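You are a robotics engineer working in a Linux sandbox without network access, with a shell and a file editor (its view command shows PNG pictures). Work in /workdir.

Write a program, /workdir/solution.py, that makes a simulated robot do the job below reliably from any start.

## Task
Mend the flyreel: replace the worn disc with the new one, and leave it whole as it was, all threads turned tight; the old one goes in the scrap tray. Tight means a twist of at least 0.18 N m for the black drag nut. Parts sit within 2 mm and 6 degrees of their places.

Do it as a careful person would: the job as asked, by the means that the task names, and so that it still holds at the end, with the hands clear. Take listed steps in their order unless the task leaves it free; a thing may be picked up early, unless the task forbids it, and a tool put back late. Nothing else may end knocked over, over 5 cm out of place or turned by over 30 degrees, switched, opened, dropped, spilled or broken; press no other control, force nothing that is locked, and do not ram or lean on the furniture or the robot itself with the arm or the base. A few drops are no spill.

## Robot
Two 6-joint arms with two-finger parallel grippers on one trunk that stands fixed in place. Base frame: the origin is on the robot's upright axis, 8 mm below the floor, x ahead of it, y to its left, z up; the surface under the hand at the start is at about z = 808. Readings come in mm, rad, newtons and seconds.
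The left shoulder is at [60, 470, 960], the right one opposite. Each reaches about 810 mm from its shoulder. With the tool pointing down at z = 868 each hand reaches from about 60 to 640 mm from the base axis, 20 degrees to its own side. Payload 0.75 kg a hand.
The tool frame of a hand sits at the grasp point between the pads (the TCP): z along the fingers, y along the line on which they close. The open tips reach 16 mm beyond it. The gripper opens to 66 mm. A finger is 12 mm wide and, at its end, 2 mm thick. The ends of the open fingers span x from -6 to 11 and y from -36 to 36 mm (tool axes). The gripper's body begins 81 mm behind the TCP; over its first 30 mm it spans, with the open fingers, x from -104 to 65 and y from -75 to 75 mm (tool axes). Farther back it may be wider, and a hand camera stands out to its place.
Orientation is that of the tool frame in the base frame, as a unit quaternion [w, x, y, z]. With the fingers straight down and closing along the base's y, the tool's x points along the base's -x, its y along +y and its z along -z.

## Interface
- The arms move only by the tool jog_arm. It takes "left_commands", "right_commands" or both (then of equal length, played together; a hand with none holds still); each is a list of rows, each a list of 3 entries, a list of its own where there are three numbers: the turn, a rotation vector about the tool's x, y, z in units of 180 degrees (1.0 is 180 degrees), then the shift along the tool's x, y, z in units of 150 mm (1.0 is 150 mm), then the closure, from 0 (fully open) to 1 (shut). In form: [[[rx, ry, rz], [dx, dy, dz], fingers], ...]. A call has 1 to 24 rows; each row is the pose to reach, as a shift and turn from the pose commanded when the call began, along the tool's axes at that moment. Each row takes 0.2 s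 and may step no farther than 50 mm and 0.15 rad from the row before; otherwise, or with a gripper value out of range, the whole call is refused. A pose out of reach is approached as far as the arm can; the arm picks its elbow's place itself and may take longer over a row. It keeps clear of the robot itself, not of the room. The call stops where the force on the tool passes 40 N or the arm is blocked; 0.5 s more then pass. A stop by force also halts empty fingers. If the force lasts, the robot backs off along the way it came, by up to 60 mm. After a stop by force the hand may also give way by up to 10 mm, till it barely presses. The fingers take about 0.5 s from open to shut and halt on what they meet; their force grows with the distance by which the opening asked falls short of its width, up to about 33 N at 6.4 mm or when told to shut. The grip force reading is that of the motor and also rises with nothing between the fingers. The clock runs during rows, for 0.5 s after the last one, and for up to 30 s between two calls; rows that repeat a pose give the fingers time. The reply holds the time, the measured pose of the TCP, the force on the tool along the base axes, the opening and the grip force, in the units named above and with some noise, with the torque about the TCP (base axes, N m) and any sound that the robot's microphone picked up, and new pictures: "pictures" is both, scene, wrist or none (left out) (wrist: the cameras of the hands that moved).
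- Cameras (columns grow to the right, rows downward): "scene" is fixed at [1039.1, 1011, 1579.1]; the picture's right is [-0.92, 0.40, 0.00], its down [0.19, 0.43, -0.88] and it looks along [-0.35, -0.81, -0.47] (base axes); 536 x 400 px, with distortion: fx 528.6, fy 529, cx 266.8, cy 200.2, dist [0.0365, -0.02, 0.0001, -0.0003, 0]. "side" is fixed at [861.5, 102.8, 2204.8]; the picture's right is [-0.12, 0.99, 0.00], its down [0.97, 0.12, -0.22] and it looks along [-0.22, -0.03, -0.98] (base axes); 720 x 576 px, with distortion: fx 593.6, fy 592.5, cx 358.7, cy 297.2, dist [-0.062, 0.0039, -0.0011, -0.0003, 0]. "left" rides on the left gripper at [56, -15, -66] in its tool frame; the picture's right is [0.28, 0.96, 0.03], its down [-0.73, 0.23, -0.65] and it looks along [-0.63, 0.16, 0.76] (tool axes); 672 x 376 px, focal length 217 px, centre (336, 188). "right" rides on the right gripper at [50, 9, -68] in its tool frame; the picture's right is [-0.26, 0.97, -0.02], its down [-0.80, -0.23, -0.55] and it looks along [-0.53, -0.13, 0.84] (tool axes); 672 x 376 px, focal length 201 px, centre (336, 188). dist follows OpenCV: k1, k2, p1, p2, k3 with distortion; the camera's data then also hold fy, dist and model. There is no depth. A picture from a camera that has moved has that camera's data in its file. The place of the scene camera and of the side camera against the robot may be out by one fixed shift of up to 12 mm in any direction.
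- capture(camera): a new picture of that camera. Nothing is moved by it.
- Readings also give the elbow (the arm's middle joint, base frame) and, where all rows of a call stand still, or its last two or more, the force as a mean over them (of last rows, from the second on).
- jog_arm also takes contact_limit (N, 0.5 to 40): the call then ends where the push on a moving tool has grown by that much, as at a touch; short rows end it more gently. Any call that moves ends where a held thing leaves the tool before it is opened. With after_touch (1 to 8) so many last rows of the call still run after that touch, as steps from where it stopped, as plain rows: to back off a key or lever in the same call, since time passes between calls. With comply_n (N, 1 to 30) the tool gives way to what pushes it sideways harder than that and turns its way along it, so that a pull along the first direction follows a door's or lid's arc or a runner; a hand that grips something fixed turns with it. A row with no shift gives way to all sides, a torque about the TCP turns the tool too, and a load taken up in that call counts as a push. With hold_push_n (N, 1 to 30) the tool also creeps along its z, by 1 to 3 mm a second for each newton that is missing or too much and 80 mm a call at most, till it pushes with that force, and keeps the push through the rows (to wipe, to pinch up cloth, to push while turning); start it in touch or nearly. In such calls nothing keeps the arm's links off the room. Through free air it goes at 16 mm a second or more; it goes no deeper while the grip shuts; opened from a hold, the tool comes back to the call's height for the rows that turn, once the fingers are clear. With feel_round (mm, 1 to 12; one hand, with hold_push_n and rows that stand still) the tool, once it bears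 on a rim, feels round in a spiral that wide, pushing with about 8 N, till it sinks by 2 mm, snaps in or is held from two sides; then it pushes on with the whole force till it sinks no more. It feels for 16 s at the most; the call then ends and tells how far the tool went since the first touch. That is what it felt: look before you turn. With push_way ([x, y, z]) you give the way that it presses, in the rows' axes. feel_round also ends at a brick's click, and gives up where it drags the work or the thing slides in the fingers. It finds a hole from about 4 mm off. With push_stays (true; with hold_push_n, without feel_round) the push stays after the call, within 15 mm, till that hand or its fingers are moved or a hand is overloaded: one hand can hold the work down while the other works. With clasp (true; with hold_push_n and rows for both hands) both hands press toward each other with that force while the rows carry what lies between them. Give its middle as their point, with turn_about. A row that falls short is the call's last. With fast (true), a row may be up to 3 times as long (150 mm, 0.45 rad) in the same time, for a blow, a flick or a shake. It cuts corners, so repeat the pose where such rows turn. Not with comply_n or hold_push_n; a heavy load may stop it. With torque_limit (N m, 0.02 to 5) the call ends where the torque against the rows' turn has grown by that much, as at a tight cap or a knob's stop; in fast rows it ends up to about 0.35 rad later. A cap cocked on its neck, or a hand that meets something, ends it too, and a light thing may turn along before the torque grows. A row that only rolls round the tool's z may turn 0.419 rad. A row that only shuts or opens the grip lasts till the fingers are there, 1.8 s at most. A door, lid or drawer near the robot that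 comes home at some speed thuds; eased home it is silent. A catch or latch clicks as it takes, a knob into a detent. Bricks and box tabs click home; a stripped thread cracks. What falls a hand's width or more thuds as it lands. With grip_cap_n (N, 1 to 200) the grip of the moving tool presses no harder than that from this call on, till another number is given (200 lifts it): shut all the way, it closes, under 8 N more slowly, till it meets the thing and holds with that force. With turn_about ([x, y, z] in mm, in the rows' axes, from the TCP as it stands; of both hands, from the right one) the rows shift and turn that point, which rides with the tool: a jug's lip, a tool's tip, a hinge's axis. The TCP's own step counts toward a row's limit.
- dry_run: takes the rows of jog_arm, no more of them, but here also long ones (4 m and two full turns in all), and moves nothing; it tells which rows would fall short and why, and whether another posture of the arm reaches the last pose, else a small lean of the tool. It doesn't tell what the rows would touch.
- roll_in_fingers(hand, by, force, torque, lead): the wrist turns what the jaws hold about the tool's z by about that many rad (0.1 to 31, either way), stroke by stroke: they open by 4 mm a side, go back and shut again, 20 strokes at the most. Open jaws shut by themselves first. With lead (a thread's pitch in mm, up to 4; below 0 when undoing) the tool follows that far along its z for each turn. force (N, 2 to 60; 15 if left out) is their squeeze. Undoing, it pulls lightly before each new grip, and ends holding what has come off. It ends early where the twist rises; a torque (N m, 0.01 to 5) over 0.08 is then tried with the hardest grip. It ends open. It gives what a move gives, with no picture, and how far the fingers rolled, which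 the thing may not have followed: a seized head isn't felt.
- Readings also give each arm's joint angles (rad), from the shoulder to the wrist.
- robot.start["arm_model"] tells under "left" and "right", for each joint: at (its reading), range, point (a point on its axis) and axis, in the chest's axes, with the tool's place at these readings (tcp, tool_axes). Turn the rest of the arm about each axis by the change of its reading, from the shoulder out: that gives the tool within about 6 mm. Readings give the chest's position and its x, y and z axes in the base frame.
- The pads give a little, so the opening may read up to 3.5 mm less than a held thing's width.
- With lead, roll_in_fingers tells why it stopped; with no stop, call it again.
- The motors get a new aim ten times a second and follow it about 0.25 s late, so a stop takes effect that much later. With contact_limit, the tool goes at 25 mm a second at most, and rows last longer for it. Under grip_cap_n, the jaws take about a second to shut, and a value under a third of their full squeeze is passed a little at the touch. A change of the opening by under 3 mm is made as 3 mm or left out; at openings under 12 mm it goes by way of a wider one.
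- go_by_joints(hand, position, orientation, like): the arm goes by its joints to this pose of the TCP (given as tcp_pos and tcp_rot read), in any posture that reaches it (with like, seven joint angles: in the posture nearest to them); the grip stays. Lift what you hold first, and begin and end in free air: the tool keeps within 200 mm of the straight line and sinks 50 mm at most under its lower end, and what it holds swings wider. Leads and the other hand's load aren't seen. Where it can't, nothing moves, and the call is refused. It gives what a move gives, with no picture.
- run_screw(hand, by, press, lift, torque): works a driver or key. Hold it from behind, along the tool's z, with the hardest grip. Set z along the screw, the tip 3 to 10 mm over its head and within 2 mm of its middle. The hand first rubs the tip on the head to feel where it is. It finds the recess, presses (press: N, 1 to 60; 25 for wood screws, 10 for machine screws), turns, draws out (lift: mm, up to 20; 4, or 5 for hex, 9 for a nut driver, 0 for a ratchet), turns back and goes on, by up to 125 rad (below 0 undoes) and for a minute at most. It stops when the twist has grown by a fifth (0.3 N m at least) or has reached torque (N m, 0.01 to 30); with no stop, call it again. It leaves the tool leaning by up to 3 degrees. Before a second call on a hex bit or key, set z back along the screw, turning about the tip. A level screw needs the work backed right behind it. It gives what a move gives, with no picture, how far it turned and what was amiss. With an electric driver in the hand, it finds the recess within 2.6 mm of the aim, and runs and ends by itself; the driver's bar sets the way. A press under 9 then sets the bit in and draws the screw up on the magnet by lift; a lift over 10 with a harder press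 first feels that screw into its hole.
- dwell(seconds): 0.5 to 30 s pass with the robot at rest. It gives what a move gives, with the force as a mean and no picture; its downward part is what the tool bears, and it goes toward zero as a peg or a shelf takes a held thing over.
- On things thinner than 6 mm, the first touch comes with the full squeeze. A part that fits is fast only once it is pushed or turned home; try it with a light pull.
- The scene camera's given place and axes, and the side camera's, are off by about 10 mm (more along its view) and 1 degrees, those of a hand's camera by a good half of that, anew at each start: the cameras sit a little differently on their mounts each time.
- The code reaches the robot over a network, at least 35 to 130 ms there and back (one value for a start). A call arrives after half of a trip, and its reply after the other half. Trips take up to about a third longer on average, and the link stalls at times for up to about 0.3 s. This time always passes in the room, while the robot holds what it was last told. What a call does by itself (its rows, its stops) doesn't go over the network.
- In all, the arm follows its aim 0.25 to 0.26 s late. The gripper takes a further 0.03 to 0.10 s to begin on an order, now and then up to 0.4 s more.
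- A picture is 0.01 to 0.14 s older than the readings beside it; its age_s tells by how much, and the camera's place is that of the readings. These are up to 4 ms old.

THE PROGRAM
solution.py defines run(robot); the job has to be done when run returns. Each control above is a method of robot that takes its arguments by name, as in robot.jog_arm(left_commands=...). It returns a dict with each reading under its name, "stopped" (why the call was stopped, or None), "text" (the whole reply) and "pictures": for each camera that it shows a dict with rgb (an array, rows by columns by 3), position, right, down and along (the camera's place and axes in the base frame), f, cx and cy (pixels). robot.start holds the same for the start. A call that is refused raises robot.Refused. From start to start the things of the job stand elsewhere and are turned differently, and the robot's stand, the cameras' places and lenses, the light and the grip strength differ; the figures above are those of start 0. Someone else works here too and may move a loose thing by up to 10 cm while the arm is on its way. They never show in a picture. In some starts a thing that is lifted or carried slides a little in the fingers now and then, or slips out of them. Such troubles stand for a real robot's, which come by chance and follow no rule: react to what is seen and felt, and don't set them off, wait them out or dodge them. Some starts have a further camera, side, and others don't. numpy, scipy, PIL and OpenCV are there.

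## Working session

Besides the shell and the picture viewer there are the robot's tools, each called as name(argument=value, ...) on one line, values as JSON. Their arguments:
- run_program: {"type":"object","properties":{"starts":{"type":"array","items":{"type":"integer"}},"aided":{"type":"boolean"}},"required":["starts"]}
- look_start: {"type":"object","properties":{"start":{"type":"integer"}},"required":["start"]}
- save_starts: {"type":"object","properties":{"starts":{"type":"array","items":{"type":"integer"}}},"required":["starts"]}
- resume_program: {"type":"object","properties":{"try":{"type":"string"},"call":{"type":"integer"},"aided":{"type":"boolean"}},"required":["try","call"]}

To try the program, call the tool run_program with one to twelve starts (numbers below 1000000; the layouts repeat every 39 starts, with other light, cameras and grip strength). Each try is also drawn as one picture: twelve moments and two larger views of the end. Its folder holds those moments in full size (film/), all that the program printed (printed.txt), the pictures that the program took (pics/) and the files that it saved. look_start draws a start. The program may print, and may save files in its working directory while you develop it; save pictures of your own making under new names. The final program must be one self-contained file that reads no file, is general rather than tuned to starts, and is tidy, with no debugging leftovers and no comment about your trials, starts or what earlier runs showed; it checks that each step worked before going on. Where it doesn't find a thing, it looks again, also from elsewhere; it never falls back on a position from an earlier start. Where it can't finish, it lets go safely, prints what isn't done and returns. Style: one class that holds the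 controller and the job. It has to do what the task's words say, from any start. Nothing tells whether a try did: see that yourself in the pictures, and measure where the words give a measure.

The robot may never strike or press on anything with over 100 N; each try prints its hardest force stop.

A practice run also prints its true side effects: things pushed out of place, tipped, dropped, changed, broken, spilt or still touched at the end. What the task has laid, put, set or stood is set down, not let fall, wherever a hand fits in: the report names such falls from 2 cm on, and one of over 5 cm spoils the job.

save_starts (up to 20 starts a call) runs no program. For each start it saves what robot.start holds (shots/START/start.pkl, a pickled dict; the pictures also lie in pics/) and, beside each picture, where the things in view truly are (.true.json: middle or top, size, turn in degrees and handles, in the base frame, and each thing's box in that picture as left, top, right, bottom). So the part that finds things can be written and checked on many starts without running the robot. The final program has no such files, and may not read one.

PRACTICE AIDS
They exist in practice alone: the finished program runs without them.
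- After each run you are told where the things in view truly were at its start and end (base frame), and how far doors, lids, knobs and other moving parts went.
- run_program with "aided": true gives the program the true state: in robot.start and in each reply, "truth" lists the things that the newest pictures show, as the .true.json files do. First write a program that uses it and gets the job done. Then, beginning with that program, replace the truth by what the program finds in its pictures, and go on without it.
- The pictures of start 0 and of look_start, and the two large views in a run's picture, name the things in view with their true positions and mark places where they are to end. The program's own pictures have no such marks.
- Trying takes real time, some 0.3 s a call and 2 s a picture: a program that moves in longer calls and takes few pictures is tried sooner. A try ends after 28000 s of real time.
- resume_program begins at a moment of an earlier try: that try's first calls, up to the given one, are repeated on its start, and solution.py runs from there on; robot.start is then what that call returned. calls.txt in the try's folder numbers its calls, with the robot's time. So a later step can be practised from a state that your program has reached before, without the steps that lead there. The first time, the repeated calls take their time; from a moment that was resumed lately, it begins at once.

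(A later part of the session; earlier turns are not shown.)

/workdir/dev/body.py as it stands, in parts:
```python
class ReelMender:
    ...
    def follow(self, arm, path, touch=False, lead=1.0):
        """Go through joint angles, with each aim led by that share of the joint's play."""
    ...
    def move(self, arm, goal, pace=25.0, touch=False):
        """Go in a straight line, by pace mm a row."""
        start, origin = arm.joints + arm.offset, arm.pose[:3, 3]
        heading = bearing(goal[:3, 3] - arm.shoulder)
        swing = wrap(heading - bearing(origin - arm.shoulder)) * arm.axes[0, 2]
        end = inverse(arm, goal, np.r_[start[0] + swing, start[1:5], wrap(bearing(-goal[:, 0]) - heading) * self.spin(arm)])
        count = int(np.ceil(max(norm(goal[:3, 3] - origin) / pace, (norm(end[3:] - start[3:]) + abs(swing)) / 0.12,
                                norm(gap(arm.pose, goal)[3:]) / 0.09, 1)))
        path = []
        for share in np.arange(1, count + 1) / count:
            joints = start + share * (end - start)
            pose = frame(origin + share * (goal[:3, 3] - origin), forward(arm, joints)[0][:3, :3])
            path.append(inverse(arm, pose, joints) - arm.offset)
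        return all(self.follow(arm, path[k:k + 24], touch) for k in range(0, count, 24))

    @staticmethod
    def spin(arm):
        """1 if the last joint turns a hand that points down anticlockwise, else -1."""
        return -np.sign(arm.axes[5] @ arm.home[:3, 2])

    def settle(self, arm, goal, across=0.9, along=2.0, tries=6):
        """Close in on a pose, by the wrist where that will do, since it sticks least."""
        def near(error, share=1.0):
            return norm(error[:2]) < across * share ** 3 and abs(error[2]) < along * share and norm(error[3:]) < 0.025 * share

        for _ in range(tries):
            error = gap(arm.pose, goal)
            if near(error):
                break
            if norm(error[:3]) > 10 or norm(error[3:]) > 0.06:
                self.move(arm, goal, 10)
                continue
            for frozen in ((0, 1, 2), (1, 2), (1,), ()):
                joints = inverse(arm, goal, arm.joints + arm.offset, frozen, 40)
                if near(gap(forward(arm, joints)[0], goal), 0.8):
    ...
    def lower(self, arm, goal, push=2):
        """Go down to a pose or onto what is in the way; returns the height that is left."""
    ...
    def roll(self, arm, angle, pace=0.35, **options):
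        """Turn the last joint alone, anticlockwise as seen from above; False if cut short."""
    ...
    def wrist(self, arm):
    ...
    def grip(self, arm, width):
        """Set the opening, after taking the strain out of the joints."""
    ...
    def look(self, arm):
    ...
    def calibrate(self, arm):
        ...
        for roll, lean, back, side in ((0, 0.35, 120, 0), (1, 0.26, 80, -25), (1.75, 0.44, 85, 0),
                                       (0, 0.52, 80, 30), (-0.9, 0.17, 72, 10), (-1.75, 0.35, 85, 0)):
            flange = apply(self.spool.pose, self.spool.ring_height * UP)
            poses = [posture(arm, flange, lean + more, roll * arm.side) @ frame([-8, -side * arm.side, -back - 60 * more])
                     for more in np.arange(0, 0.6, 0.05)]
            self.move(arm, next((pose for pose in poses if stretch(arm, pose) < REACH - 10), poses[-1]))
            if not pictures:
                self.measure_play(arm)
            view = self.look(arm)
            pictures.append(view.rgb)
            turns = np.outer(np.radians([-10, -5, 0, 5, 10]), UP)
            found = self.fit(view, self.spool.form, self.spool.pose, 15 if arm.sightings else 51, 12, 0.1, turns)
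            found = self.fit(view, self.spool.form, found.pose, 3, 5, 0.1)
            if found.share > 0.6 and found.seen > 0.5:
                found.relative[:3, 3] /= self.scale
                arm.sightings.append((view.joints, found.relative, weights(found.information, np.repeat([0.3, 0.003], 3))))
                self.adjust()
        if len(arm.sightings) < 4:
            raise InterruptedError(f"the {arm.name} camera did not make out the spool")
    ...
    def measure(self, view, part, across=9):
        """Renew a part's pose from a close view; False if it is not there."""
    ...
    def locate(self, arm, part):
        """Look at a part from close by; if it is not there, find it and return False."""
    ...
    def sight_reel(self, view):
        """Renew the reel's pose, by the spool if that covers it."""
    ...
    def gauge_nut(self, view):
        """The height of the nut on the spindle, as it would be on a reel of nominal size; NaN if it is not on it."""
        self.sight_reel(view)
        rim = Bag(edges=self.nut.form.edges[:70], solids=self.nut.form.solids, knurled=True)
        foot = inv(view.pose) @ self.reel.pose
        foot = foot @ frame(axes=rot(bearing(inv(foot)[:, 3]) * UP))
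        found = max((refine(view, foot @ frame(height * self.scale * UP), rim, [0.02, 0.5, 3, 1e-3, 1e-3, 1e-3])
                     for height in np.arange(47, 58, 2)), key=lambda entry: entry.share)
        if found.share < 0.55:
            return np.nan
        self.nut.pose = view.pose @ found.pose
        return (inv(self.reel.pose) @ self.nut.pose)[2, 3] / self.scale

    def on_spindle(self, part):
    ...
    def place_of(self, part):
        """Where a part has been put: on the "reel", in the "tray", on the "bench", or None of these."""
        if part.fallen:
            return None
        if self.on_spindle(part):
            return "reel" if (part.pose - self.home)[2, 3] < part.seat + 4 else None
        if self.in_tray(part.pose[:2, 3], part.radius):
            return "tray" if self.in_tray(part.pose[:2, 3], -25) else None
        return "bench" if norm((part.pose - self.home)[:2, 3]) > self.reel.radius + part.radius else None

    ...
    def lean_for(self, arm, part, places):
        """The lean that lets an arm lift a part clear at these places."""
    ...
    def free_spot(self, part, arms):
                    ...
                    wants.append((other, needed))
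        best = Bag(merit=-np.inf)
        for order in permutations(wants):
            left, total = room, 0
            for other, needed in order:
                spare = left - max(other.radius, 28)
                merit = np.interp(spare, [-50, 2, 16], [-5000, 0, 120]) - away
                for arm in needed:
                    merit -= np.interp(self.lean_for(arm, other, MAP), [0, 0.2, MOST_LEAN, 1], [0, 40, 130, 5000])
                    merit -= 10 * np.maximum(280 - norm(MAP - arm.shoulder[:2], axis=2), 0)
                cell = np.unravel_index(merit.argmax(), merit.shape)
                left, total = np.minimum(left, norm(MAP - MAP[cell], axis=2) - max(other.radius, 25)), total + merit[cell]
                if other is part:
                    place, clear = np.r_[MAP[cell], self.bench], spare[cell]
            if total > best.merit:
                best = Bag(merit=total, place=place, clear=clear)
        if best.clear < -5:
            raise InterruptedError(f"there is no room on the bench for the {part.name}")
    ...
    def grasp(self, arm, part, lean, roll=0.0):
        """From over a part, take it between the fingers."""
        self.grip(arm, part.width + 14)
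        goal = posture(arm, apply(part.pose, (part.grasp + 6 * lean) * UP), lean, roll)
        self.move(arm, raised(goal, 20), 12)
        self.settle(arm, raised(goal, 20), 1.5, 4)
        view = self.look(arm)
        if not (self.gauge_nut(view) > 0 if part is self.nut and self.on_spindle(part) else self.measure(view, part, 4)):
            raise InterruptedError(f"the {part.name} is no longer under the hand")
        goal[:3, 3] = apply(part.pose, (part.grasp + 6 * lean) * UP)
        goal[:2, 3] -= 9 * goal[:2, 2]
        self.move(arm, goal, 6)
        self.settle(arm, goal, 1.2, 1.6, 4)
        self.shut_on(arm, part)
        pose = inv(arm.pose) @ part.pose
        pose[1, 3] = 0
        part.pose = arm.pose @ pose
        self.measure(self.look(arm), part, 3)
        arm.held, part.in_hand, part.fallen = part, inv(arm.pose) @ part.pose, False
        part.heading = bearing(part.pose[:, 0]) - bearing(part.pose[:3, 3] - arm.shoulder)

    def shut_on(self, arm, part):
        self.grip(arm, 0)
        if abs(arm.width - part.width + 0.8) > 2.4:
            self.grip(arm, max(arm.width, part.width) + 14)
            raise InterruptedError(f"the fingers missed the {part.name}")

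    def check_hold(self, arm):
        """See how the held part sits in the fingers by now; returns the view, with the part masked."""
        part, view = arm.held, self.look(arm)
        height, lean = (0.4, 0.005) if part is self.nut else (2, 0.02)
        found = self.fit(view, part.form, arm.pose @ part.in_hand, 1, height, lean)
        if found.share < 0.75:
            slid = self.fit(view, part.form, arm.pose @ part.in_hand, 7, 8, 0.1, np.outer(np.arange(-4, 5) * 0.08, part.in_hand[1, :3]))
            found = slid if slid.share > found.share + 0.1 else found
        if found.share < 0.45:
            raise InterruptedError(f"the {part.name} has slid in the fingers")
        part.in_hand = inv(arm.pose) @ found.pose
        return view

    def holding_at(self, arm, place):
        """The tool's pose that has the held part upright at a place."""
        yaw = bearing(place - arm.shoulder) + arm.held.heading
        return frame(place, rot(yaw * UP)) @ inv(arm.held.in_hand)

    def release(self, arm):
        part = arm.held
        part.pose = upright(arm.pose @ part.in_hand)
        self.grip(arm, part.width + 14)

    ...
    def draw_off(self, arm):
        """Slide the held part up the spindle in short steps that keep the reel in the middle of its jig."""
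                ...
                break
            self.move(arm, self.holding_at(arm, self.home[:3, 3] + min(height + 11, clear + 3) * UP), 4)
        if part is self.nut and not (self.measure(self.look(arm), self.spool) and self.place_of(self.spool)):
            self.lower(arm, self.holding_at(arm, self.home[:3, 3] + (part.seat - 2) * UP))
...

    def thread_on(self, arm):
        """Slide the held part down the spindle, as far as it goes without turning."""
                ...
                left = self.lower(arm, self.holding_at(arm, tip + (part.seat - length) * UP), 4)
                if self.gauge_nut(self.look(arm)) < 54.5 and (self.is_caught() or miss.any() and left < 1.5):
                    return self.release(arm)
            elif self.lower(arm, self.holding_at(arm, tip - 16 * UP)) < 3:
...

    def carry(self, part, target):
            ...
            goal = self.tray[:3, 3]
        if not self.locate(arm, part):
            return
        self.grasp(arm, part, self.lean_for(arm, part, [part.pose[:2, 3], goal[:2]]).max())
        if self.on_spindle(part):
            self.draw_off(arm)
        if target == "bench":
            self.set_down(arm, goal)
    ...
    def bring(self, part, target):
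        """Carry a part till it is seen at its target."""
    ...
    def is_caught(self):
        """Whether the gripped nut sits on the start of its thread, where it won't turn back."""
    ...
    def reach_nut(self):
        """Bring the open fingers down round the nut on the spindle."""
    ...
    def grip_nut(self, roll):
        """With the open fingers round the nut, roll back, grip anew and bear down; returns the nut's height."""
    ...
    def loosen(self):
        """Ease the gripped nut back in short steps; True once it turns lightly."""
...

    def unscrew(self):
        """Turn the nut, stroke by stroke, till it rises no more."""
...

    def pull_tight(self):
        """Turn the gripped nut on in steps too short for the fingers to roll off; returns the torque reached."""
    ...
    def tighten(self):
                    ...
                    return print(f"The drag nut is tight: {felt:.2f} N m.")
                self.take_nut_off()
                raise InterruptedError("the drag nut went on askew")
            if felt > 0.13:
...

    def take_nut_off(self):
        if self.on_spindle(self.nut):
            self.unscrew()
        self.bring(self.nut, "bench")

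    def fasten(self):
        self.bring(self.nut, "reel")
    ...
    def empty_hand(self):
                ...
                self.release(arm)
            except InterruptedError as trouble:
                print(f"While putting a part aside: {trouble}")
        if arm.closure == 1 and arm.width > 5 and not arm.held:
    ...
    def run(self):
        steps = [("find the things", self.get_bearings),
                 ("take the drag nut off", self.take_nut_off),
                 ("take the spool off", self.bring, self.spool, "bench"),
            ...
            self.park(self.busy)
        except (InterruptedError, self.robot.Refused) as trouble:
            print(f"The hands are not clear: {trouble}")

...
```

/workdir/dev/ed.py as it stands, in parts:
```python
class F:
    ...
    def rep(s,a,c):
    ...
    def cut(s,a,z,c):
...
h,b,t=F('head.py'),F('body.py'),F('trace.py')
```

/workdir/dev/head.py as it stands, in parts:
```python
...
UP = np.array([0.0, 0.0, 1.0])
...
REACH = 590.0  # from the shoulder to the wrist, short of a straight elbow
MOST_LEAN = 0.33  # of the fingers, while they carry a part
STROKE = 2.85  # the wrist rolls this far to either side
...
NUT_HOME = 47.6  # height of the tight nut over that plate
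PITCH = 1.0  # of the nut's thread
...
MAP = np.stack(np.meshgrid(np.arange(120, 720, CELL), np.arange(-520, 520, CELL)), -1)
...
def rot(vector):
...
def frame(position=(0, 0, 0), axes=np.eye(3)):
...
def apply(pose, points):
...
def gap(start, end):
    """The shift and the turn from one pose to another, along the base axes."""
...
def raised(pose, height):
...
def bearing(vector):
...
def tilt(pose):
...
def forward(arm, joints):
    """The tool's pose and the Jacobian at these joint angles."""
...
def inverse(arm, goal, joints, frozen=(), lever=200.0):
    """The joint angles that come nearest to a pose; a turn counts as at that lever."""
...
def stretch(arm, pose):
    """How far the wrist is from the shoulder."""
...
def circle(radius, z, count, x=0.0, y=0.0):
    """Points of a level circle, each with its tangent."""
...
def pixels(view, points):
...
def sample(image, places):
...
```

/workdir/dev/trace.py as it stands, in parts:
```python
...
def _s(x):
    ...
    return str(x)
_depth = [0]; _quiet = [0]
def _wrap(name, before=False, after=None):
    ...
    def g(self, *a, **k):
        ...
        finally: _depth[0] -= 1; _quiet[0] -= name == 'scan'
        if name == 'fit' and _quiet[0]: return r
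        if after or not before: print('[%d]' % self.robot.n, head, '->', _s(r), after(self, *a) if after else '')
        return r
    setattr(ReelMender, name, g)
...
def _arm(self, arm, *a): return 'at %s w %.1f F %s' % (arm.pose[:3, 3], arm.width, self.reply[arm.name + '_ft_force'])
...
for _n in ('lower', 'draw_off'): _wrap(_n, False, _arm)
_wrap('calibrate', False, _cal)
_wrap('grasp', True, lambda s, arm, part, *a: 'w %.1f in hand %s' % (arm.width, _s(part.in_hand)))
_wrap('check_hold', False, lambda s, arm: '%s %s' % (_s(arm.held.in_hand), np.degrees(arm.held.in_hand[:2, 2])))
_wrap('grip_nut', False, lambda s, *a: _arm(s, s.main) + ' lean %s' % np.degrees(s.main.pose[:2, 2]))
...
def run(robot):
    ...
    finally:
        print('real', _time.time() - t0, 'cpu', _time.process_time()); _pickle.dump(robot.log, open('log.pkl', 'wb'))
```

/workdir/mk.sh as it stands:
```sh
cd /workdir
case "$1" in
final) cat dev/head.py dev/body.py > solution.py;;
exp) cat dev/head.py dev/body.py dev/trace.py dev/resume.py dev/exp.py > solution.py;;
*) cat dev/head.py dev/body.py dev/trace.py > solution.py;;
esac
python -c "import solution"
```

View /workdir/v/a.png

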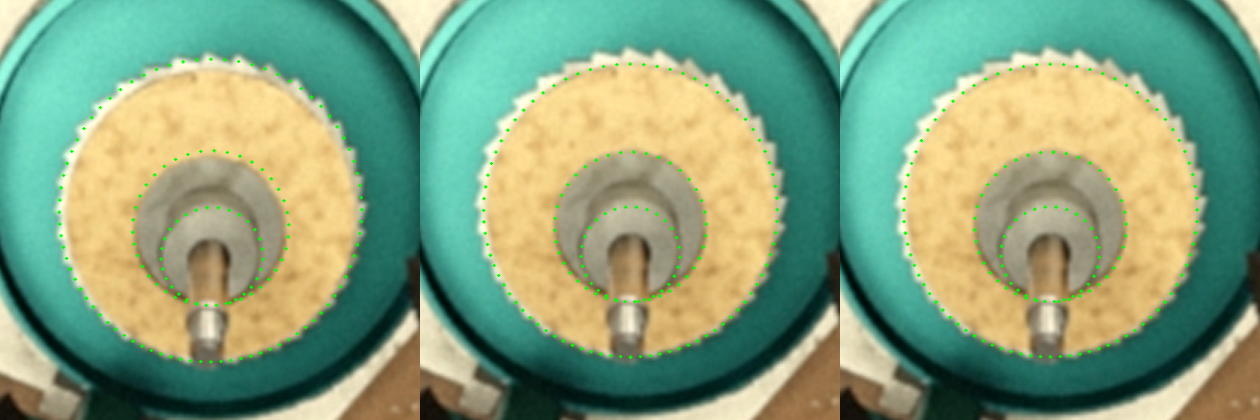

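```bash
cd /workdir/dev; cat ed.py; python - <<'E'
from ed import *
b.rep('''        path = []
        for share in np.arange(1, count + 1) / count:
            joints = start + share * (end - start)
            pose = frame(origin + share * (goal[:3, 3] - origin), forward(arm, joints)[0][:3, :3])
            path.append(inverse(arm, pose, joints) - arm.offset)
        return all(self.follow(arm, path[k:k + 24], touch) for k in range(0, count, 24))
''','''        path = [arm.joints]
        for share in np.arange(1, count + 1) / count:
            joints = start + share * (end - start)
            pose = frame(origin + share * (goal[:3, 3] - origin), forward(arm, joints)[0][:3, :3])
            joints = inverse(arm, pose, joints) - arm.offset
            row = gap(forward(arm, path[-1])[0], forward(arm, joints)[0])
            path.extend(np.linspace(path[-1], joints, 2 + int(max(norm(row[:3]) / 30, norm(row[3:]) / 0.1)))[1:])
        return all(self.follow(arm, path[k:k + 24], touch) for k in range(1, len(path), 24))
''')
b.rep('''"reel" if (part.pose - self.home)[2, 3] < part.seat + 4 else None''','''"reel" if (part.pose - self.home)[2, 3] < part.seat + (4 if part is self.spool else 12) else None''')
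b.cut('''        self.shut_on(arm, part)
        pose = inv(arm.pose) @ part.pose''','''    def check_hold(''','''        self.shut_on(arm, part)
        self.measure(self.look(arm), part, 3)
        arm.held, part.in_hand, part.fallen = part, inv(arm.pose) @ part.pose, False

    def shut_on(self, arm, part):
        self.grip(arm, 0)
        if abs(arm.width - part.width + 0.8) > 2.4:
            self.grip(arm, max(arm.width, part.width) + 14)
            raise InterruptedError(f"the fingers missed the {part.name}")
        part.in_hand = inv(arm.pose) @ part.pose
        part.in_hand[1, 3] = 0
        part.pose = arm.pose @ part.in_hand

''')
b.cut('''    def holding_at(''','''    def release(''','''    @staticmethod
    def holding_at(arm, place):
        """The tool's pose that has the held part at a place, as upright as the arm's reach allows."""
        hand = inv(arm.held.in_hand)
        hand = frame(axes=rot(-bearing(-hand[:, 0]) * UP)) @ hand
        for lean in np.arange(0, 0.3, 0.01):
            pose = frame(place, rot(bearing(place - arm.shoulder) * UP) @ rot([0, -lean, 0])) @ hand
            if stretch(arm, pose) < REACH + 13:
                break
        return pose

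''')
b.cut('''        if part is self.nut and not (self.measure(self.look(arm), self.spool)''','''    def thread_on(''','''
''')
b.rep('''                if self.gauge_nut(self.look(arm)) < 54.5 and (self.is_caught() or miss.any() and left < 1.5):
''','''                if left < 5 and self.is_caught():
''')
b.cut('''    def unscrew(self):''','''    def pull_tight(''','''    def comes_off(self, level):
        """Pull the nut up from the level where it was gripped; True if that leaves the reel behind."""
        arm, floor = self.main, self.reel.pose[2, 3]
        goal = frame([*(self.home + arm.pose - arm.pose @ self.nut.in_hand)[:2, 3], level], arm.pose[:3, :3])
        for lift in (5, 11):
            self.settle(arm, raised(goal, lift), 1.8, 1.2, 4)
            self.sight_reel(self.look(arm))
            if self.reel.pose[2, 3] - floor > 0.45 * (arm.pose[2, 3] - level - PITCH):
                self.lower(arm, raised(goal, PITCH))
                return False
        return True

    def unscrew(self):
        """Turn the nut, stroke by stroke, till it comes off in the fingers."""
        arm = self.main
        self.reach_nut()
        for _ in range(14):
            height, level = self.grip_nut(-STROKE), arm.pose[2, 3]
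            if self.loosen() if height < NUT_HOME + 1.2 else height < 51 or not self.is_caught():
                self.roll(arm, STROKE - self.wrist(arm), torque_limit=0.15)
            if height > 50.5 and self.comes_off(level):
                arm.held = self.nut
                return
            self.grip(arm, self.nut.width + 14)
        raise InterruptedError("the drag nut does not come loose")

''')
b.rep('''        if self.on_spindle(self.nut):
            self.unscrew()
        self.bring(self.nut, "bench")

''','''XXX''')
b.rep('''    def take_nut_off(self):
XXX''','')
b.rep('''("take the drag nut off", self.take_nut_off)''','''("take the drag nut off", self.bring, self.nut, "bench")''')
b.rep('''                self.take_nut_off()
''','''                self.bring(self.nut, "bench")
''')
b.rep('''        if not self.locate(arm, part):
            return
        self.grasp(arm, part, self.lean_for(arm, part, [part.pose[:2, 3], goal[:2]]).max())
        if self.on_spindle(part):
            self.draw_off(arm)
''','''        if part is self.nut and self.on_spindle(part):
            self.unscrew()
        elif self.locate(arm, part):
            self.grasp(arm, part, self.lean_for(arm, part, [part.pose[:2, 3], goal[:2]]).max())
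        else:
            return
        if self.on_spindle(part):
            self.draw_off(arm)
''')
b.rep('''        view = self.look(arm)
        if not (self.gauge_nut(view) > 0 if part is self.nut and self.on_spindle(part) else self.measure(view, part, 4)):
''','''        if not self.measure(self.look(arm), part, 4):
''')
b.rep('''                arm.held = self.nut
''','''                arm.held, self.nut.fallen = self.nut, False
''')
b.rep('''                    merit -= np.interp(self.lean_for(arm, other, MAP), [0, 0.2, MOST_LEAN, 1], [0, 40, 130, 5000])
''','''                    lean = self.lean_for(arm, other, MAP) * (2 if other is self.nut else 1)
                    merit -= np.interp(lean, [0, 0.2, MOST_LEAN, 1], [0, 40, 130, 5000])
''')
b.rep('''        if found.share < 0.55:
            return np.nan
''','''        colours = sample(view.lab, pixels(view, apply(found.pose, self.scale * circle(7, 18, 12)[:, :3]))[None])[0]
        if found.share < 0.3 or np.median(norm(colours[:, 1:], axis=1)) > 20:
            return np.nan
''')
b.rep('''            except InterruptedError as trouble:
                print(f"Trouble: {trouble}")''','''            except (InterruptedError, self.robot.Refused) as trouble:
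                print(f"Trouble: {trouble}")''')
t.rep('''        if name == 'fit' and _quiet[0]: return r
''','''        if name == 'fit' and _quiet[0]: return r
        if name == 'fit': _fits.append((self.robot.n, next((p.name for p in self.parts if p.form is a[1]), 'fingers'), a[2:], r.pose, r.share, _sys._getframe(1).f_code.co_name))
''')
t.rep('''_depth = [0];''','''_fits = []; _depth = [0];''')
t.rep('''_pickle.dump(robot.log, open('log.pkl', 'wb'))''','''_pickle.dump(robot.log, open('log.pkl', 'wb')); _pickle.dump(_fits, open('fits.pkl', 'wb'))''')
t.rep('''_wrap('calibrate', False, _cal)''','''_wrap('calibrate', False, _cal)
_wrap('comes_off', False, lambda s, *a: _arm(s, s.main))
_wrap('sight_reel', False, lambda s, *a: '%s tcp %.1f tilt %.1f' % (_s(s.reel.pose - s.home), s.busy.pose[2, 3], np.degrees(tilt(s.reel.pose))))''')
E
grep -n "heading" body.py; cd ..; sh mk.sh; df -h . | tail -1; nproc; du -sh runs
```

```text
class F:
    def __init__(s,p): s.p='/workdir/dev/'+p; s.t=open(s.p).read()
    def rep(s,a,c):
        assert s.t.count(a)==1,(s.t.count(a),a); s.t=s.t.replace(a,c); s.save()
    def cut(s,a,z,c):
        i=s.t.index(a); j=s.t.index(z,i) if z else len(s.t); s.t=s.t[:i]+c+s.t[j:]; s.save()
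    def save(s): open(s.p,'w').write(s.t)
h,b,t=F('head.py'),F('body.py'),F('trace.py')
91:        heading = bearing(goal[:3, 3] - arm.shoulder)
92:        swing = wrap(heading - bearing(origin - arm.shoulder)) * arm.axes[0, 2]
93:        end = inverse(arm, goal, np.r_[start[0] + swing, start[1:5], wrap(bearing(-goal[:, 0]) - heading) * self.spin(arm)])
/dev/vda        252G  3.5G   78G   5% /
2
1.8G	runs
```

run_program(starts=[2,14,4,5,6,7,8,9,10,11,12,13], aided=true)

```text
start 2: the program ran to its end; ended at 612 s after 516 calls; force stops 0; side effects: none; picture: runs/030_start2/film.png
truly, at the start (base frame, mm): new disc middle [497.0, -141.0, 804.0], turned 103.0 degrees; gold fly spool middle [476.0, 91.0, 834.0], turned 2.0 degrees; black drag nut middle [476.0, 91.0, 861.0], turned -28.0 degrees; scrap tray top [432.0, 230.0, 799.0], turned -75.0 degrees; scrap tray middle [432.0, 230.0, 807.0], turned -75.0 degrees; fly reel frame middle [483.0, 91.0, 831.0], turned -178.0 degrees; pliers middle [622.0, 211.0, 803.0], turned -93.0 degrees; marker pen middle [583.0, -285.0, 805.0], turned -30.0 degrees
truly, at the end (base frame, mm): gold fly spool middle [477.0, 91.0, 834.0], turned 1.0 degrees; black drag nut middle [478.0, 92.0, 859.0], turned 85.0 degrees; worn disc middle [433.0, 232.0, 808.0], turned -169.0 degrees; scrap tray top [432.0, 230.0, 799.0], turned -75.0 degrees; scrap tray middle [432.0, 230.0, 807.0], turned -75.0 degrees
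truly, parts that move: reel clicker button slides from 0 (shut) to 12 (open) mm: -0 at the start, -0 to -0 on the way, -0 at the end; reel spool turns from 0 (shut) to 360 (open) degrees: 0 at the start, 0 to 0 on the way, 0 at the end; star reel clamp turns from 0 (shut) to 90 (open) degrees: 0 at the start, 0 to 0 on the way, 0 at the end; wing reel clamp turns from 0 (shut) to 90 (open) degrees: 0 at the start, 0 to 0 on the way, 0 at the end; drag preset knob turns from 0 (shut) to 240 (open) degrees: 120 at the start, 120 to 120 on the way, 120 at the end; power switch turns from 0 (shut) to 48 (open) degrees: -0 at the start, -0 to -0 on the way, -0 at the end; driver trigger slides from 0 (shut) to 7 (open) mm: -0 at the start, -0 to -0 on the way, -0 at the end; drive motor slides from 0 (shut) to 30 (open) mm: 0 at the start, 0 to 0 on the way, 0 at the end

start 14: the program ran to its end; ended at 1137 s after 1132 calls; force stops 0; side effects: none; picture: runs/030_start14/film.png
truly, at the start (base frame, mm): new disc middle [379.0, -188.0, 817.0], turned 168.0 degrees; gold fly spool middle [427.0, -11.0, 847.0], turned 10.0 degrees; black drag nut middle [427.0, -11.0, 871.0], turned -11.0 degrees; scrap tray top [396.0, 120.0, 813.0], turned -73.0 degrees; scrap tray middle [396.0, 120.0, 821.0], turned -73.0 degrees; fly reel frame middle [434.0, -10.0, 843.0], turned -170.0 degrees; pliers middle [562.0, 134.0, 817.0], turned -96.0 degrees; sponge middle [636.0, -103.0, 826.0]; marker pen middle [556.0, -362.0, 819.0], turned -126.0 degrees; reel clicker button middle [704.0, -28.0, 1029.0], slid to -0.0 (shut 0.0, open 12.0)
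truly, at the end (base frame, mm): new disc middle [431.0, -8.0, 827.0], turned -159.0 degrees; gold fly spool middle [431.0, -8.0, 847.0], turned 48.0 degrees; black drag nut middle [333.0, -85.0, 818.0], turned 55.0 degrees; worn disc middle [398.0, 116.0, 821.0], turned -101.0 degrees; scrap tray top [396.0, 120.0, 813.0], turned -73.0 degrees; scrap tray middle [396.0, 120.0, 821.0], turned -73.0 degrees; marker pen middle [556.0, -362.0, 819.0], turned -126.0 degrees
truly, parts that move: reel clicker button slides from 0 (shut) to 12 (open) mm: -0 at the start, -0 to -0 on the way, -0 at the end; star reel clamp turns from 0 (shut) to 90 (open) degrees: 0 at the start, 0 to 0 on the way, 0 at the end; reel spool turns from 0 (shut) to 360 (open) degrees: 0 at the start, 0 to 0 on the way, 0 at the end; wing reel clamp turns from 0 (shut) to 90 (open) degrees: 0 at the start, 0 to 0 on the way, 0 at the end; drive motor slides from 0 (shut) to 30 (open) mm: 0 at the start, 0 to 0 on the way, 0 at the end

start 4: the program ran to its end; ended at 622 s after 566 calls; force stops 0; side effects: none; picture: runs/030_start4/film.png
truly, at the start (base frame, mm): new disc middle [442.0, -160.0, 813.0], turned 136.0 degrees; gold fly spool middle [389.0, -11.0, 843.0], turned 1.0 degrees; black drag nut middle [389.0, -11.0, 871.0], turned -96.0 degrees; scrap tray top [352.0, 136.0, 808.0], turned -100.0 degrees; scrap tray middle [352.0, 136.0, 816.0], turned -100.0 degrees; fly reel frame middle [396.0, -11.0, 840.0], turned -179.0 degrees; pliers middle [542.0, 103.0, 813.0], turned -101.0 degrees; sponge middle [568.0, -152.0, 821.0]; reel clicker button middle [658.0, -56.0, 1024.0], slid to -0.0 (shut 0.0, open 12.0); marker pen middle [490.0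, -408.0, 814.0], turned -66.0 degrees; wing reel clamp middle [748.0, -140.0, 904.0], turned to 0.0 degrees (shut 0.0, open 90.0); reel spool middle [755.0, -55.0, 981.0], turned to 0.0 degrees (shut 0.0, open 360.0); big game fishing reel middle [772.0, -55.0, 981.0], turned -89.0 degrees; star reel clamp middle [746.0, 35.0, 912.0], turned to 0.0 degrees (shut 0.0, open 90.0)
truly, at the end (base frame, mm): new disc middle [387.0, -10.0, 823.0], turned 142.0 degrees; gold fly spool middle [387.0, -9.0, 843.0], turned -6.0 degrees; black drag nut middle [388.0, -9.0, 868.0], turned 164.0 degrees; worn disc middle [349.0, 140.0, 817.0], turned -171.0 degrees; scrap tray top [352.0, 136.0, 808.0], turned -100.0 degrees; marker pen middle [490.0, -408.0, 814.0], turned -66.0 degrees; scrap tray middle [352.0, 136.0, 816.0], turned -100.0 degrees; power switch middle [578.0, -549.0, 895.0], turned to -0.0 degrees (shut 0.0, open 48.0); take-up switch middle [578.0, -609.0, 895.0], turned to -0.0 degrees (shut 0.0, open 48.0)
truly, parts that move: reel clicker button slides from 0 (shut) to 12 (open) mm: -0 at the start, -0 to -0 on the way, -0 at the end; wing reel clamp turns from 0 (shut) to 90 (open) degrees: 0 at the start, 0 to 0 on the way, 0 at the end; reel spool turns from 0 (shut) to 360 (open) degrees: 0 at the start, 0 to 0 on the way, 0 at the end; star reel clamp turns from 0 (shut) to 90 (open) degrees: 0 at the start, 0 to 0 on the way, 0 at the end; power switch turns from 0 (shut) to 48 (open) degrees: -0 at the start, -0 to -0 on the way, -0 at the end; take-up switch turns from 0 (shut) to 48 (open) degrees: -0 at the start, -0 to -0 on the way, -0 at the end; drive motor slides from 0 (shut) to 30 (open) mm: 0 at the start, 0 to 0 on the way, 0 at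 the end; driver trigger slides from 0 (shut) to 7 (open) mm: -0 at the start, -0 to -0 on the way, -0 at the end

start 5: the program ran to its end; ended at 546 s after 481 calls; force stops 0; side effects: none; picture: runs/030_start5/film.png
truly, at the start (base frame, mm): new disc middle [338.0, -295.0, 800.0], turned -115.0 degrees; gold fly spool middle [404.0, -47.0, 830.0], turned 4.0 degrees; black drag nut middle [404.0, -47.0, 857.0], turned 72.0 degrees; scrap tray top [390.0, 108.0, 796.0], turned -84.0 degrees; scrap tray middle [390.0, 108.0, 803.0], turned -84.0 degrees; fly reel frame middle [411.0, -47.0, 827.0], turned -176.0 degrees; pliers middle [578.0, 57.0, 799.0], turned -68.0 degrees; reel clicker button middle [675.0, -77.0, 1011.0], slid to -0.0 (shut 0.0, open 12.0); sponge middle [598.0, -94.0, 809.0]; star reel clamp middle [758.0, 19.0, 900.0], turned to 0.0 degrees (shut 0.0, open 90.0); reel spool middle [773.0, -70.0, 969.0], turned to 0.0 degrees (shut 0.0, open 360.0); big game fishing reel middle [789.0, -69.0, 968.0], turned -86.0 degrees
truly, at the end (base frame, mm): gold fly spool middle [403.0, -46.0, 830.0], turned -1.0 degrees; black drag nut middle [403.0, -46.0, 855.0], turned 148.0 degrees; worn disc middle [394.0, 102.0, 804.0], turned -170.0 degrees; scrap tray top [390.0, 108.0, 796.0], turned -84.0 degrees; marker pen middle [516.0, -452.0, 801.0], turned -68.0 degrees; scrap tray middle [390.0, 108.0, 803.0], turned -84.0 degrees
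truly, parts that move: reel clicker button slides from 0 (shut) to 12 (open) mm: -0 at the start, -0 to -0 on the way, -0 at the end; star reel clamp turns from 0 (shut) to 90 (open) degrees: 0 at the start, 0 to 0 on the way, 0 at the end; reel spool turns from 0 (shut) to 360 (open) degrees: 0 at the start, 0 to 0 on the way, 0 at the end; wing reel clamp turns from 0 (shut) to 90 (open) degrees: 0 at the start, 0 to 0 on the way, 0 at the end; drive motor slides from 0 (shut) to 30 (open) mm: 0 at the start, 0 to 0 on the way, 0 at the end; power switch turns from 0 (shut) to 48 (open) degrees: -0 at the start, -0 to -0 on the way, -0 at the end; take-up switch turns from 0 (shut) to 48 (open) degrees: -0 at the start, -0 to -0 on the way, -0 at the end

start 6: the program ran to its end; ended at 601 s after 534 calls; force stops 0; side effects: none; picture: runs/030_start6/film.png
truly, at the start (base frame, mm): new disc middle [405.0, -241.0, 804.0], turned -80.0 degrees; gold fly spool middle [400.0, -94.0, 834.0], turned -1.0 degrees; black drag nut middle [400.0, -94.0, 860.0], turned -62.0 degrees; scrap tray top [442.0, 55.0, 800.0], turned -114.0 degrees; scrap tray middle [442.0, 55.0, 807.0], turned -114.0 degrees; fly reel frame middle [407.0, -94.0, 830.0], turned 179.0 degrees; marker pen middle [534.0, -412.0, 805.0], turned -84.0 degrees; sponge middle [586.0, -223.0, 812.0]; reel clicker button middle [668.0, -145.0, 1015.0], slid to -0.0 (shut 0.0, open 12.0); pliers middle [566.0, -20.0, 803.0], turned -88.0 degrees; driver battery middle [662.0, -464.0, 827.0], turned -96.0 degrees; wing reel clamp middle [756.0, -231.0, 896.0], turned to 0.0 degrees (shut 0.0, open 90.0); drive motor middle [788.0, -337.0, 1004.0], slid to 0.0 (shut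 0.0, open 30.0); reel spool middle [765.0, -147.0, 973.0], turned to 0.0 degrees (shut 0.0, open 360.0); big game fishing reel middle [782.0, -147.0, 972.0], turned -91.0 degrees; power switch middle [576.0, -637.0, 886.0], turned to -0.0 degrees (shut 0.0, open 48.0)
truly, at the end (base frame, mm): new disc middle [401.0, -92.0, 814.0], turned -70.0 degrees; gold fly spool middle [401.0, -92.0, 834.0], turned -8.0 degrees; black drag nut middle [401.0, -92.0, 859.0], turned 152.0 degrees; worn disc middle [446.0, 57.0, 808.0], turned -148.0 degrees; scrap tray top [442.0, 55.0, 800.0], turned -114.0 degrees; marker pen middle [534.0, -412.0, 805.0], turned -84.0 degrees; fly reel frame middle [408.0, -92.0, 830.0], turned 176.0 degrees
truly, parts that move: reel clicker button slides from 0 (shut) to 12 (open) mm: -0 at the start, -0 to -0 on the way, -0 at the end; wing reel clamp turns from 0 (shut) to 90 (open) degrees: 0 at the start, 0 to 0 on the way, 0 at the end; drive motor slides from 0 (shut) to 30 (open) mm: 0 at the start, 0 to 0 on the way, 0 at the end; reel spool turns from 0 (shut) to 360 (open) degrees: 0 at the start, 0 to 0 on the way, 0 at the end; power switch turns from 0 (shut) to 48 (open) degrees: -0 at the start, -0 to -0 on the way, -0 at the end; star reel clamp turns from 0 (shut) to 90 (open) degrees: 0 at the start, 0 to 0 on the way, 0 at the end

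start 7: the program ran to its end; ended at 801 s after 709 calls; force stops 13, the hardest at 50 N; side effects: none; picture: runs/030_start7/film.png
truly, at the start (base frame, mm): new disc middle [299.0, -143.0, 802.0], turned -64.0 degrees; gold fly spool middle [396.0, 21.0, 833.0], turned -3.0 degrees; black drag nut middle [396.0, 21.0, 859.0], turned 72.0 degrees; scrap tray top [418.0, 183.0, 798.0], turned -95.0 degrees; scrap tray middle [418.0, 183.0, 805.0], turned -95.0 degrees; fly reel frame middle [403.0, 21.0, 829.0], turned 177.0 degrees; pliers middle [583.0, 139.0, 801.0], turned -92.0 degrees; reel clicker button middle [662.0, -41.0, 1014.0], slid to -0.0 (shut 0.0, open 12.0); marker pen middle [497.0, -308.0, 803.0], turned -81.0 degrees; sponge middle [607.0, -101.0, 810.0]
truly, at the end (base frame, mm): gold fly spool middle [396.0, 20.0, 833.0], turned -2.0 degrees; black drag nut middle [491.0, -103.0, 803.0], turned -24.0 degrees; worn disc middle [421.0, 183.0, 806.0], turned -167.0 degrees; scrap tray top [418.0, 183.0, 798.0], turned -95.0 degrees; marker pen middle [497.0, -308.0, 803.0], turned -81.0 degrees; power switch middle [550.0, -528.0, 884.0], turned to -0.0 degrees (shut 0.0, open 48.0); scrap tray middle [418.0, 183.0, 805.0], turned -95.0 degrees; take-up switch middle [547.0, -588.0, 884.0], turned to -0.0 degrees (shut 0.0, open 48.0)
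truly, parts that move: reel clicker button slides from 0 (shut) to 12 (open) mm: -0 at the start, -0 to -0 on the way, -0 at the end; power switch turns from 0 (shut) to 48 (open) degrees: -0 at the start, -0 to -0 on the way, -0 at the end; take-up switch turns from 0 (shut) to 48 (open) degrees: -0 at the start, -0 to -0 on the way, -0 at the end; star reel clamp turns from 0 (shut) to 90 (open) degrees: 0 at the start, 0 to 0 on the way, 0 at the end; reel spool turns from 0 (shut) to 360 (open) degrees: 0 at the start, 0 to 0 on the way, 0 at the end; wing reel clamp turns from 0 (shut) to 90 (open) degrees: 0 at the start, 0 to 0 on the way, 0 at the end; drive motor slides from 0 (shut) to 30 (open) mm: 0 at the start, 0 to 0 on the way, 0 at the end; speed dial turns from 0 (shut) to 240 (open) degrees: 0 at the start, 0 to 0 on the way, 0 at the end

start 8: the program ran to its end; ended at 624 s after 537 calls; force stops 0; side effects: none; picture: runs/030_start8/film.png
truly, at the start (base frame, mm): new disc middle [390.0, -308.0, 800.0], turned -130.0 degrees; gold fly spool middle [447.0, -121.0, 830.0], turned -6.0 degrees; black drag nut middle [447.0, -121.0, 856.0], turned 174.0 degrees; scrap tray top [458.0, 31.0, 795.0], turned -88.0 degrees; scrap tray middle [458.0, 31.0, 803.0], turned -88.0 degrees; fly reel frame middle [455.0, -122.0, 827.0], turned 174.0 degrees; reel clicker button middle [709.0, -198.0, 1011.0], slid to -0.0 (shut 0.0, open 12.0); marker pen middle [500.0, -548.0, 800.0], turned -118.0 degrees; sponge middle [640.0, -247.0, 808.0]; pliers middle [601.0, -35.0, 798.0], turned -100.0 degrees; driver battery middle [673.0, -514.0, 822.0], turned -101.0 degrees; drive motor middle [810.0, -400.0, 999.0], slid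 to 0.0 (shut 0.0, open 30.0); wing reel clamp middle [789.0, -292.0, 891.0], turned to 0.0 degrees (shut 0.0, open 90.0); power switch middle [571.0, -678.0, 882.0], turned to -0.0 degrees (shut 0.0, open 48.0)
truly, at the end (base frame, mm): new disc middle [448.0, -120.0, 810.0], turned -116.0 degrees; gold fly spool middle [448.0, -120.0, 830.0], turned -7.0 degrees; black drag nut middle [448.0, -120.0, 856.0], turned 18.0 degrees; worn disc middle [458.0, 34.0, 803.0], turned -177.0 degrees; scrap tray top [458.0, 31.0, 795.0], turned -88.0 degrees; marker pen middle [500.0, -548.0, 800.0], turned -118.0 degrees; fly reel frame middle [455.0, -121.0, 827.0], turned 173.0 degrees
truly, parts that move: reel clicker button slides from 0 (shut) to 12 (open) mm: -0 at the start, -0 to -0 on the way, -0 at the end; drive motor slides from 0 (shut) to 30 (open) mm: 0 at the start, 0 to 0 on the way, 0 at the end; wing reel clamp turns from 0 (shut) to 90 (open) degrees: 0 at the start, 0 to 0 on the way, 0 at the end; power switch turns from 0 (shut) to 48 (open) degrees: -0 at the start, -0 to -0 on the way, -0 at the end; reel spool turns from 0 (shut) to 360 (open) degrees: 0 at the start, 0 to 0 on the way, 0 at the end; star reel clamp turns from 0 (shut) to 90 (open) degrees: 0 at the start, 0 to 0 on the way, 0 at the end; driver trigger slides from 0 (shut) to 7 (open) mm: -0 at the start, -0 to -0 on the way, -0 at the end

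start 9: the program ran to its end; ended at 407 s after 330 calls; force stops 0; side effects: fly spool is still touched; picture: runs/030_start9/film.png
truly, at the start (base frame, mm): new disc middle [426.0, -134.0, 801.0], turned -173.0 degrees; gold fly spool middle [377.0, 38.0, 832.0], turned 3.0 degrees; black drag nut middle [377.0, 38.0, 859.0], turned 177.0 degrees; scrap tray top [384.0, 206.0, 796.0], turned -86.0 degrees; fly reel frame middle [385.0, 38.0, 828.0], turned -177.0 degrees; scrap tray middle [384.0, 206.0, 804.0], turned -86.0 degrees; sponge middle [556.0, -93.0, 809.0]; reel clicker button middle [648.0, 4.0, 1012.0], slid to -0.0 (shut 0.0, open 12.0); marker pen middle [473.0, -318.0, 801.0], turned -78.0 degrees; pliers middle [560.0, 114.0, 800.0], turned -78.0 degrees; wing reel clamp middle [741.0, -76.0, 892.0], turned to 0.0 degrees (shut 0.0, open 90.0); reel spool middle [745.0, 9.0, 969.0], turned to 0.0 degrees (shut 0.0, open 360.0); big game fishing reel middle [762.0, 10.0, 968.0], turned -87.0 degrees; star reel clamp middle [732.0, 99.0, 900.0], turned to 0.0 degrees (shut 0.0, open 90.0); driver battery middle [662.0, -314.0, 823.0], turned -92.0 degrees; black clamp disc middle [793.0, 202.0, 1004.0], turned -87.0 degrees
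truly, at the end (base frame, mm): new disc middle [378.0, 38.0, 811.0], turned -157.0 degrees; gold fly spool middle [384.0, 29.0, 868.0], turned 5.0 degrees; black drag nut middle [271.0, 40.0, 802.0], turned -164.0 degrees; worn disc middle [385.0, 205.0, 805.0], turned -162.0 degrees; scrap tray top [384.0, 206.0, 796.0], turned -86.0 degrees; fly reel frame middle [385.0, 38.0, 828.0], turned -177.0 degrees; scrap tray middle [384.0, 206.0, 804.0], turned -86.0 degrees; pliers middle [560.0, 114.0, 800.0], turned -78.0 degrees; sponge middle [556.0, -93.0, 809.0]; reel clicker button middle [648.0, 4.0, 1012.0], slid to -0.0 (shut 0.0, open 12.0); star reel clamp middle [732.0, 99.0, 900.0], turned to 0.0 degrees (shut 0.0, open 90.0); marker pen middle [473.0, -318.0, 801.0], turned -78.0 degrees; reel spool middle [745.0, 9.0, 969.0], turned to 0.0 degrees (shut 0.0, open 360.0); wing reel clamp middle [741.0, -76.0, 892.0], turned to 0.0 degrees (shut 0.0, open 90.0); big game fishing reel middle [762.0, 10.0, 968.0], turned -87.0 degrees; power switch middle [587.0, -492.0, 883.0], turned to -0.0 degrees (shut 0.0, open 48.0)
truly, parts that move: reel clicker button slides from 0 (shut) to 12 (open) mm: -0 at the start, -0 to -0 on the way, -0 at the end; wing reel clamp turns from 0 (shut) to 90 (open) degrees: 0 at the start, 0 to 0 on the way, 0 at the end; reel spool turns from 0 (shut) to 360 (open) degrees: 0 at the start, 0 to 0 on the way, 0 at the end; star reel clamp turns from 0 (shut) to 90 (open) degrees: 0 at the start, 0 to 0 on the way, 0 at the end; power switch turns from 0 (shut) to 48 (open) degrees: -0 at the start, -0 to -0 on the way, -0 at the end; take-up switch turns from 0 (shut) to 48 (open) degrees: -0 at the start, -0 to -0 on the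 way, -0 at the end; drive motor slides from 0 (shut) to 30 (open) mm: 0 at the start, 0 to 0 on the way, 0 at the end; driver trigger slides from 0 (shut) to 7 (open) mm: -0 at the start, -0 to -0 on the way, -0 at the end

start 10: the program ran to its end; ended at 558 s after 448 calls; force stops 0; side effects: none; picture: runs/030_start10/film.png
truly, at the start (base frame, mm): new disc middle [482.0, -197.0, 816.0], turned -100.0 degrees; gold fly spool middle [419.0, 50.0, 846.0], turned 4.0 degrees; black drag nut middle [419.0, 50.0, 873.0], turned -177.0 degrees; scrap tray top [457.0, 203.0, 811.0], turned -95.0 degrees; fly reel frame middle [426.0, 50.0, 843.0], turned -176.0 degrees; scrap tray middle [457.0, 203.0, 819.0], turned -95.0 degrees; pliers middle [585.0, 140.0, 815.0], turned -79.0 degrees; sponge middle [612.0, -50.0, 823.0]; reel clicker button middle [690.0, 19.0, 1027.0], slid to -0.0 (shut 0.0, open 12.0); marker pen middle [551.0, -356.0, 816.0], turned -103.0 degrees
truly, at the end (base frame, mm): gold fly spool middle [419.0, 52.0, 846.0], turned 3.0 degrees; black drag nut middle [419.0, 51.0, 872.0], turned -48.0 degrees; worn disc middle [459.0, 205.0, 819.0], turned -162.0 degrees; scrap tray top [457.0, 203.0, 811.0], turned -95.0 degrees; scrap tray middle [457.0, 203.0, 819.0], turned -95.0 degrees; marker pen middle [551.0, -356.0, 816.0], turned -103.0 degrees
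truly, parts that move: reel clicker button slides from 0 (shut) to 12 (open) mm: -0 at the start, -0 to -0 on the way, -0 at the end; power switch turns from 0 (shut) to 48 (open) degrees: -0 at the start, -0 to -0 on the way, -0 at the end; star reel clamp turns from 0 (shut) to 90 (open) degrees: 0 at the start, 0 to 0 on the way, 0 at the end; reel spool turns from 0 (shut) to 360 (open) degrees: 0 at the start, 0 to 0 on the way, 0 at the end; wing reel clamp turns from 0 (shut) to 90 (open) degrees: 0 at the start, 0 to 0 on the way, 0 at the end; drive motor slides from 0 (shut) to 30 (open) mm: 0 at the start, 0 to 0 on the way, 0 at the end; driver trigger slides from 0 (shut) to 7 (open) mm: -0 at the start, -0 to -0 on the way, -0 at the end; driver chuck turns from 0 (shut) to 360 (open) degrees: -0 at the start, -0 to -0 on the way, -0 at the end

start 11: the program ran to its end; ended at 546 s after 472 calls; force stops 0; side effects: none; picture: runs/030_start11/film.png
truly, at the start (base frame, mm): new disc middle [395.0, -181.0, 805.0], turned 76.0 degrees; gold fly spool middle [430.0, -19.0, 835.0], turned 5.0 degrees; black drag nut middle [430.0, -19.0, 861.0], turned -28.0 degrees; scrap tray top [368.0, 126.0, 801.0], turned -58.0 degrees; scrap tray middle [368.0, 126.0, 808.0], turned -58.0 degrees; fly reel frame middle [437.0, -18.0, 832.0], turned -175.0 degrees; pliers middle [590.0, 125.0, 804.0], turned -102.0 degrees; reel clicker button middle [701.0, -45.0, 1016.0], slid to -0.0 (shut 0.0, open 12.0); sponge middle [617.0, -66.0, 815.0]
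truly, at the end (base frame, mm): new disc middle [430.0, -17.0, 815.0], turned -41.0 degrees; gold fly spool middle [430.0, -17.0, 835.0], turned -123.0 degrees; black drag nut middle [430.0, -17.0, 861.0], turned 18.0 degrees; worn disc middle [366.0, 124.0, 809.0], turned -172.0 degrees; scrap tray top [368.0, 126.0, 801.0], turned -58.0 degrees; scrap tray middle [368.0, 126.0, 808.0], turned -58.0 degrees; marker pen middle [562.0, -380.0, 806.0], turned -70.0 degrees
truly, parts that move: reel clicker button slides from 0 (shut) to 12 (open) mm: -0 at the start, -0 to -0 on the way, -0 at the end; star reel clamp turns from 0 (shut) to 90 (open) degrees: 0 at the start, 0 to 0 on the way, 0 at the end; reel spool turns from 0 (shut) to 360 (open) degrees: 0 at the start, 0 to 0 on the way, 0 at the end; wing reel clamp turns from 0 (shut) to 90 (open) degrees: 0 at the start, 0 to 0 on the way, 0 at the end; drive motor slides from 0 (shut) to 30 (open) mm: 0 at the start, 0 to 0 on the way, 0 at the end; power switch turns from 0 (shut) to 48 (open) degrees: -0 at the start, -0 to -0 on the way, -0 at the end

start 12: the program ran to its end; ended at 566 s after 501 calls; force stops 0; side effects: none; picture: runs/030_start12/film.png
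truly, at the start (base frame, mm): new disc middle [402.0, -220.0, 809.0], turned -119.0 degrees; gold fly spool middle [435.0, -42.0, 839.0], turned -7.0 degrees; black drag nut middle [435.0, -42.0, 863.0], turned -41.0 degrees; scrap tray top [424.0, 95.0, 805.0], turned -95.0 degrees; scrap tray middle [424.0, 95.0, 813.0], turned -95.0 degrees; fly reel frame middle [442.0, -43.0, 835.0], turned 173.0 degrees; marker pen middle [490.0, -425.0, 810.0], turned -96.0 degrees; pliers middle [611.0, 75.0, 809.0], turned -102.0 degrees; sponge middle [631.0, -141.0, 818.0]; reel clicker button middle [704.0, -108.0, 1021.0], slid to -0.0 (shut 0.0, open 12.0); driver battery middle [682.0, -426.0, 832.0], turned -98.0 degrees
truly, at the end (base frame, mm): new disc middle [435.0, -44.0, 819.0], turned -97.0 degrees; gold fly spool middle [435.0, -44.0, 839.0], turned 5.0 degrees; black drag nut middle [434.0, -44.0, 863.0], turned -54.0 degrees; worn disc middle [425.0, 93.0, 813.0], turned -176.0 degrees; scrap tray top [424.0, 95.0, 805.0], turned -95.0 degrees; marker pen middle [490.0, -425.0, 810.0], turned -96.0 degrees; power switch middle [589.0, -595.0, 892.0], turned to -0.0 degrees (shut 0.0, open 48.0)
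truly, parts that move: reel clicker button slides from 0 (shut) to 12 (open) mm: -0 at the start, -0 to -0 on the way, -0 at the end; power switch turns from 0 (shut) to 48 (open) degrees: -0 at the start, -0 to -0 on the way, -0 at the end; reel spool turns from 0 (shut) to 360 (open) degrees: 0 at the start, 0 to 0 on the way, 0 at the end; wing reel clamp turns from 0 (shut) to 90 (open) degrees: 0 at the start, 0 to 0 on the way, 0 at the end; star reel clamp turns from 0 (shut) to 90 (open) degrees: 0 at the start, 0 to 0 on the way, 0 at the end; drive motor slides from 0 (shut) to 30 (open) mm: 0 at the start, 0 to 0 on the way, 0 at the end; driver trigger slides from 0 (shut) to 7 (open) mm: -0 at the start, -0 to -0 on the way, -0 at the end

start 13: the program ran to its end; ended at 655 s after 547 calls; force stops 0; side effects: none; picture: runs/030_start13/film.png
truly, at the start (base frame, mm): new disc middle [511.0, -207.0, 808.0], turned -14.0 degrees; gold fly spool middle [466.0, -89.0, 838.0], turned -6.0 degrees; black drag nut middle [466.0, -89.0, 864.0], turned 37.0 degrees; scrap tray top [507.0, 70.0, 803.0], turned -99.0 degrees; scrap tray middle [507.0, 70.0, 811.0], turned -99.0 degrees; fly reel frame middle [473.0, -90.0, 835.0], turned 174.0 degrees; pliers middle [656.0, 29.0, 807.0], turned -79.0 degrees; marker pen middle [556.0, -452.0, 809.0], turned -116.0 degrees; sponge middle [638.0, -215.0, 816.0]; reel clicker button middle [728.0, -166.0, 1019.0], slid to -0.0 (shut 0.0, open 12.0)
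truly, at the end (base frame, mm): gold fly spool middle [465.0, -87.0, 838.0], turned -11.0 degrees; black drag nut middle [465.0, -87.0, 863.0], turned 30.0 degrees; worn disc middle [504.0, 73.0, 812.0], turned -161.0 degrees; scrap tray top [507.0, 70.0, 803.0], turned -99.0 degrees; marker pen middle [556.0, -452.0, 809.0], turned -116.0 degrees
truly, parts that move: reel clicker button slides from 0 (shut) to 12 (open) mm: -0 at the start, -0 to -0 on the way, -0 at the end; reel spool turns from 0 (shut) to 360 (open) degrees: 0 at the start, 0 to 0 on the way, 0 at the end; star reel clamp turns from 0 (shut) to 90 (open) degrees: 0 at the start, 0 to 0 on the way, 0 at the end; wing reel clamp turns from 0 (shut) to 90 (open) degrees: 0 at the start, 0 to 0 on the way, 0 at the end
```

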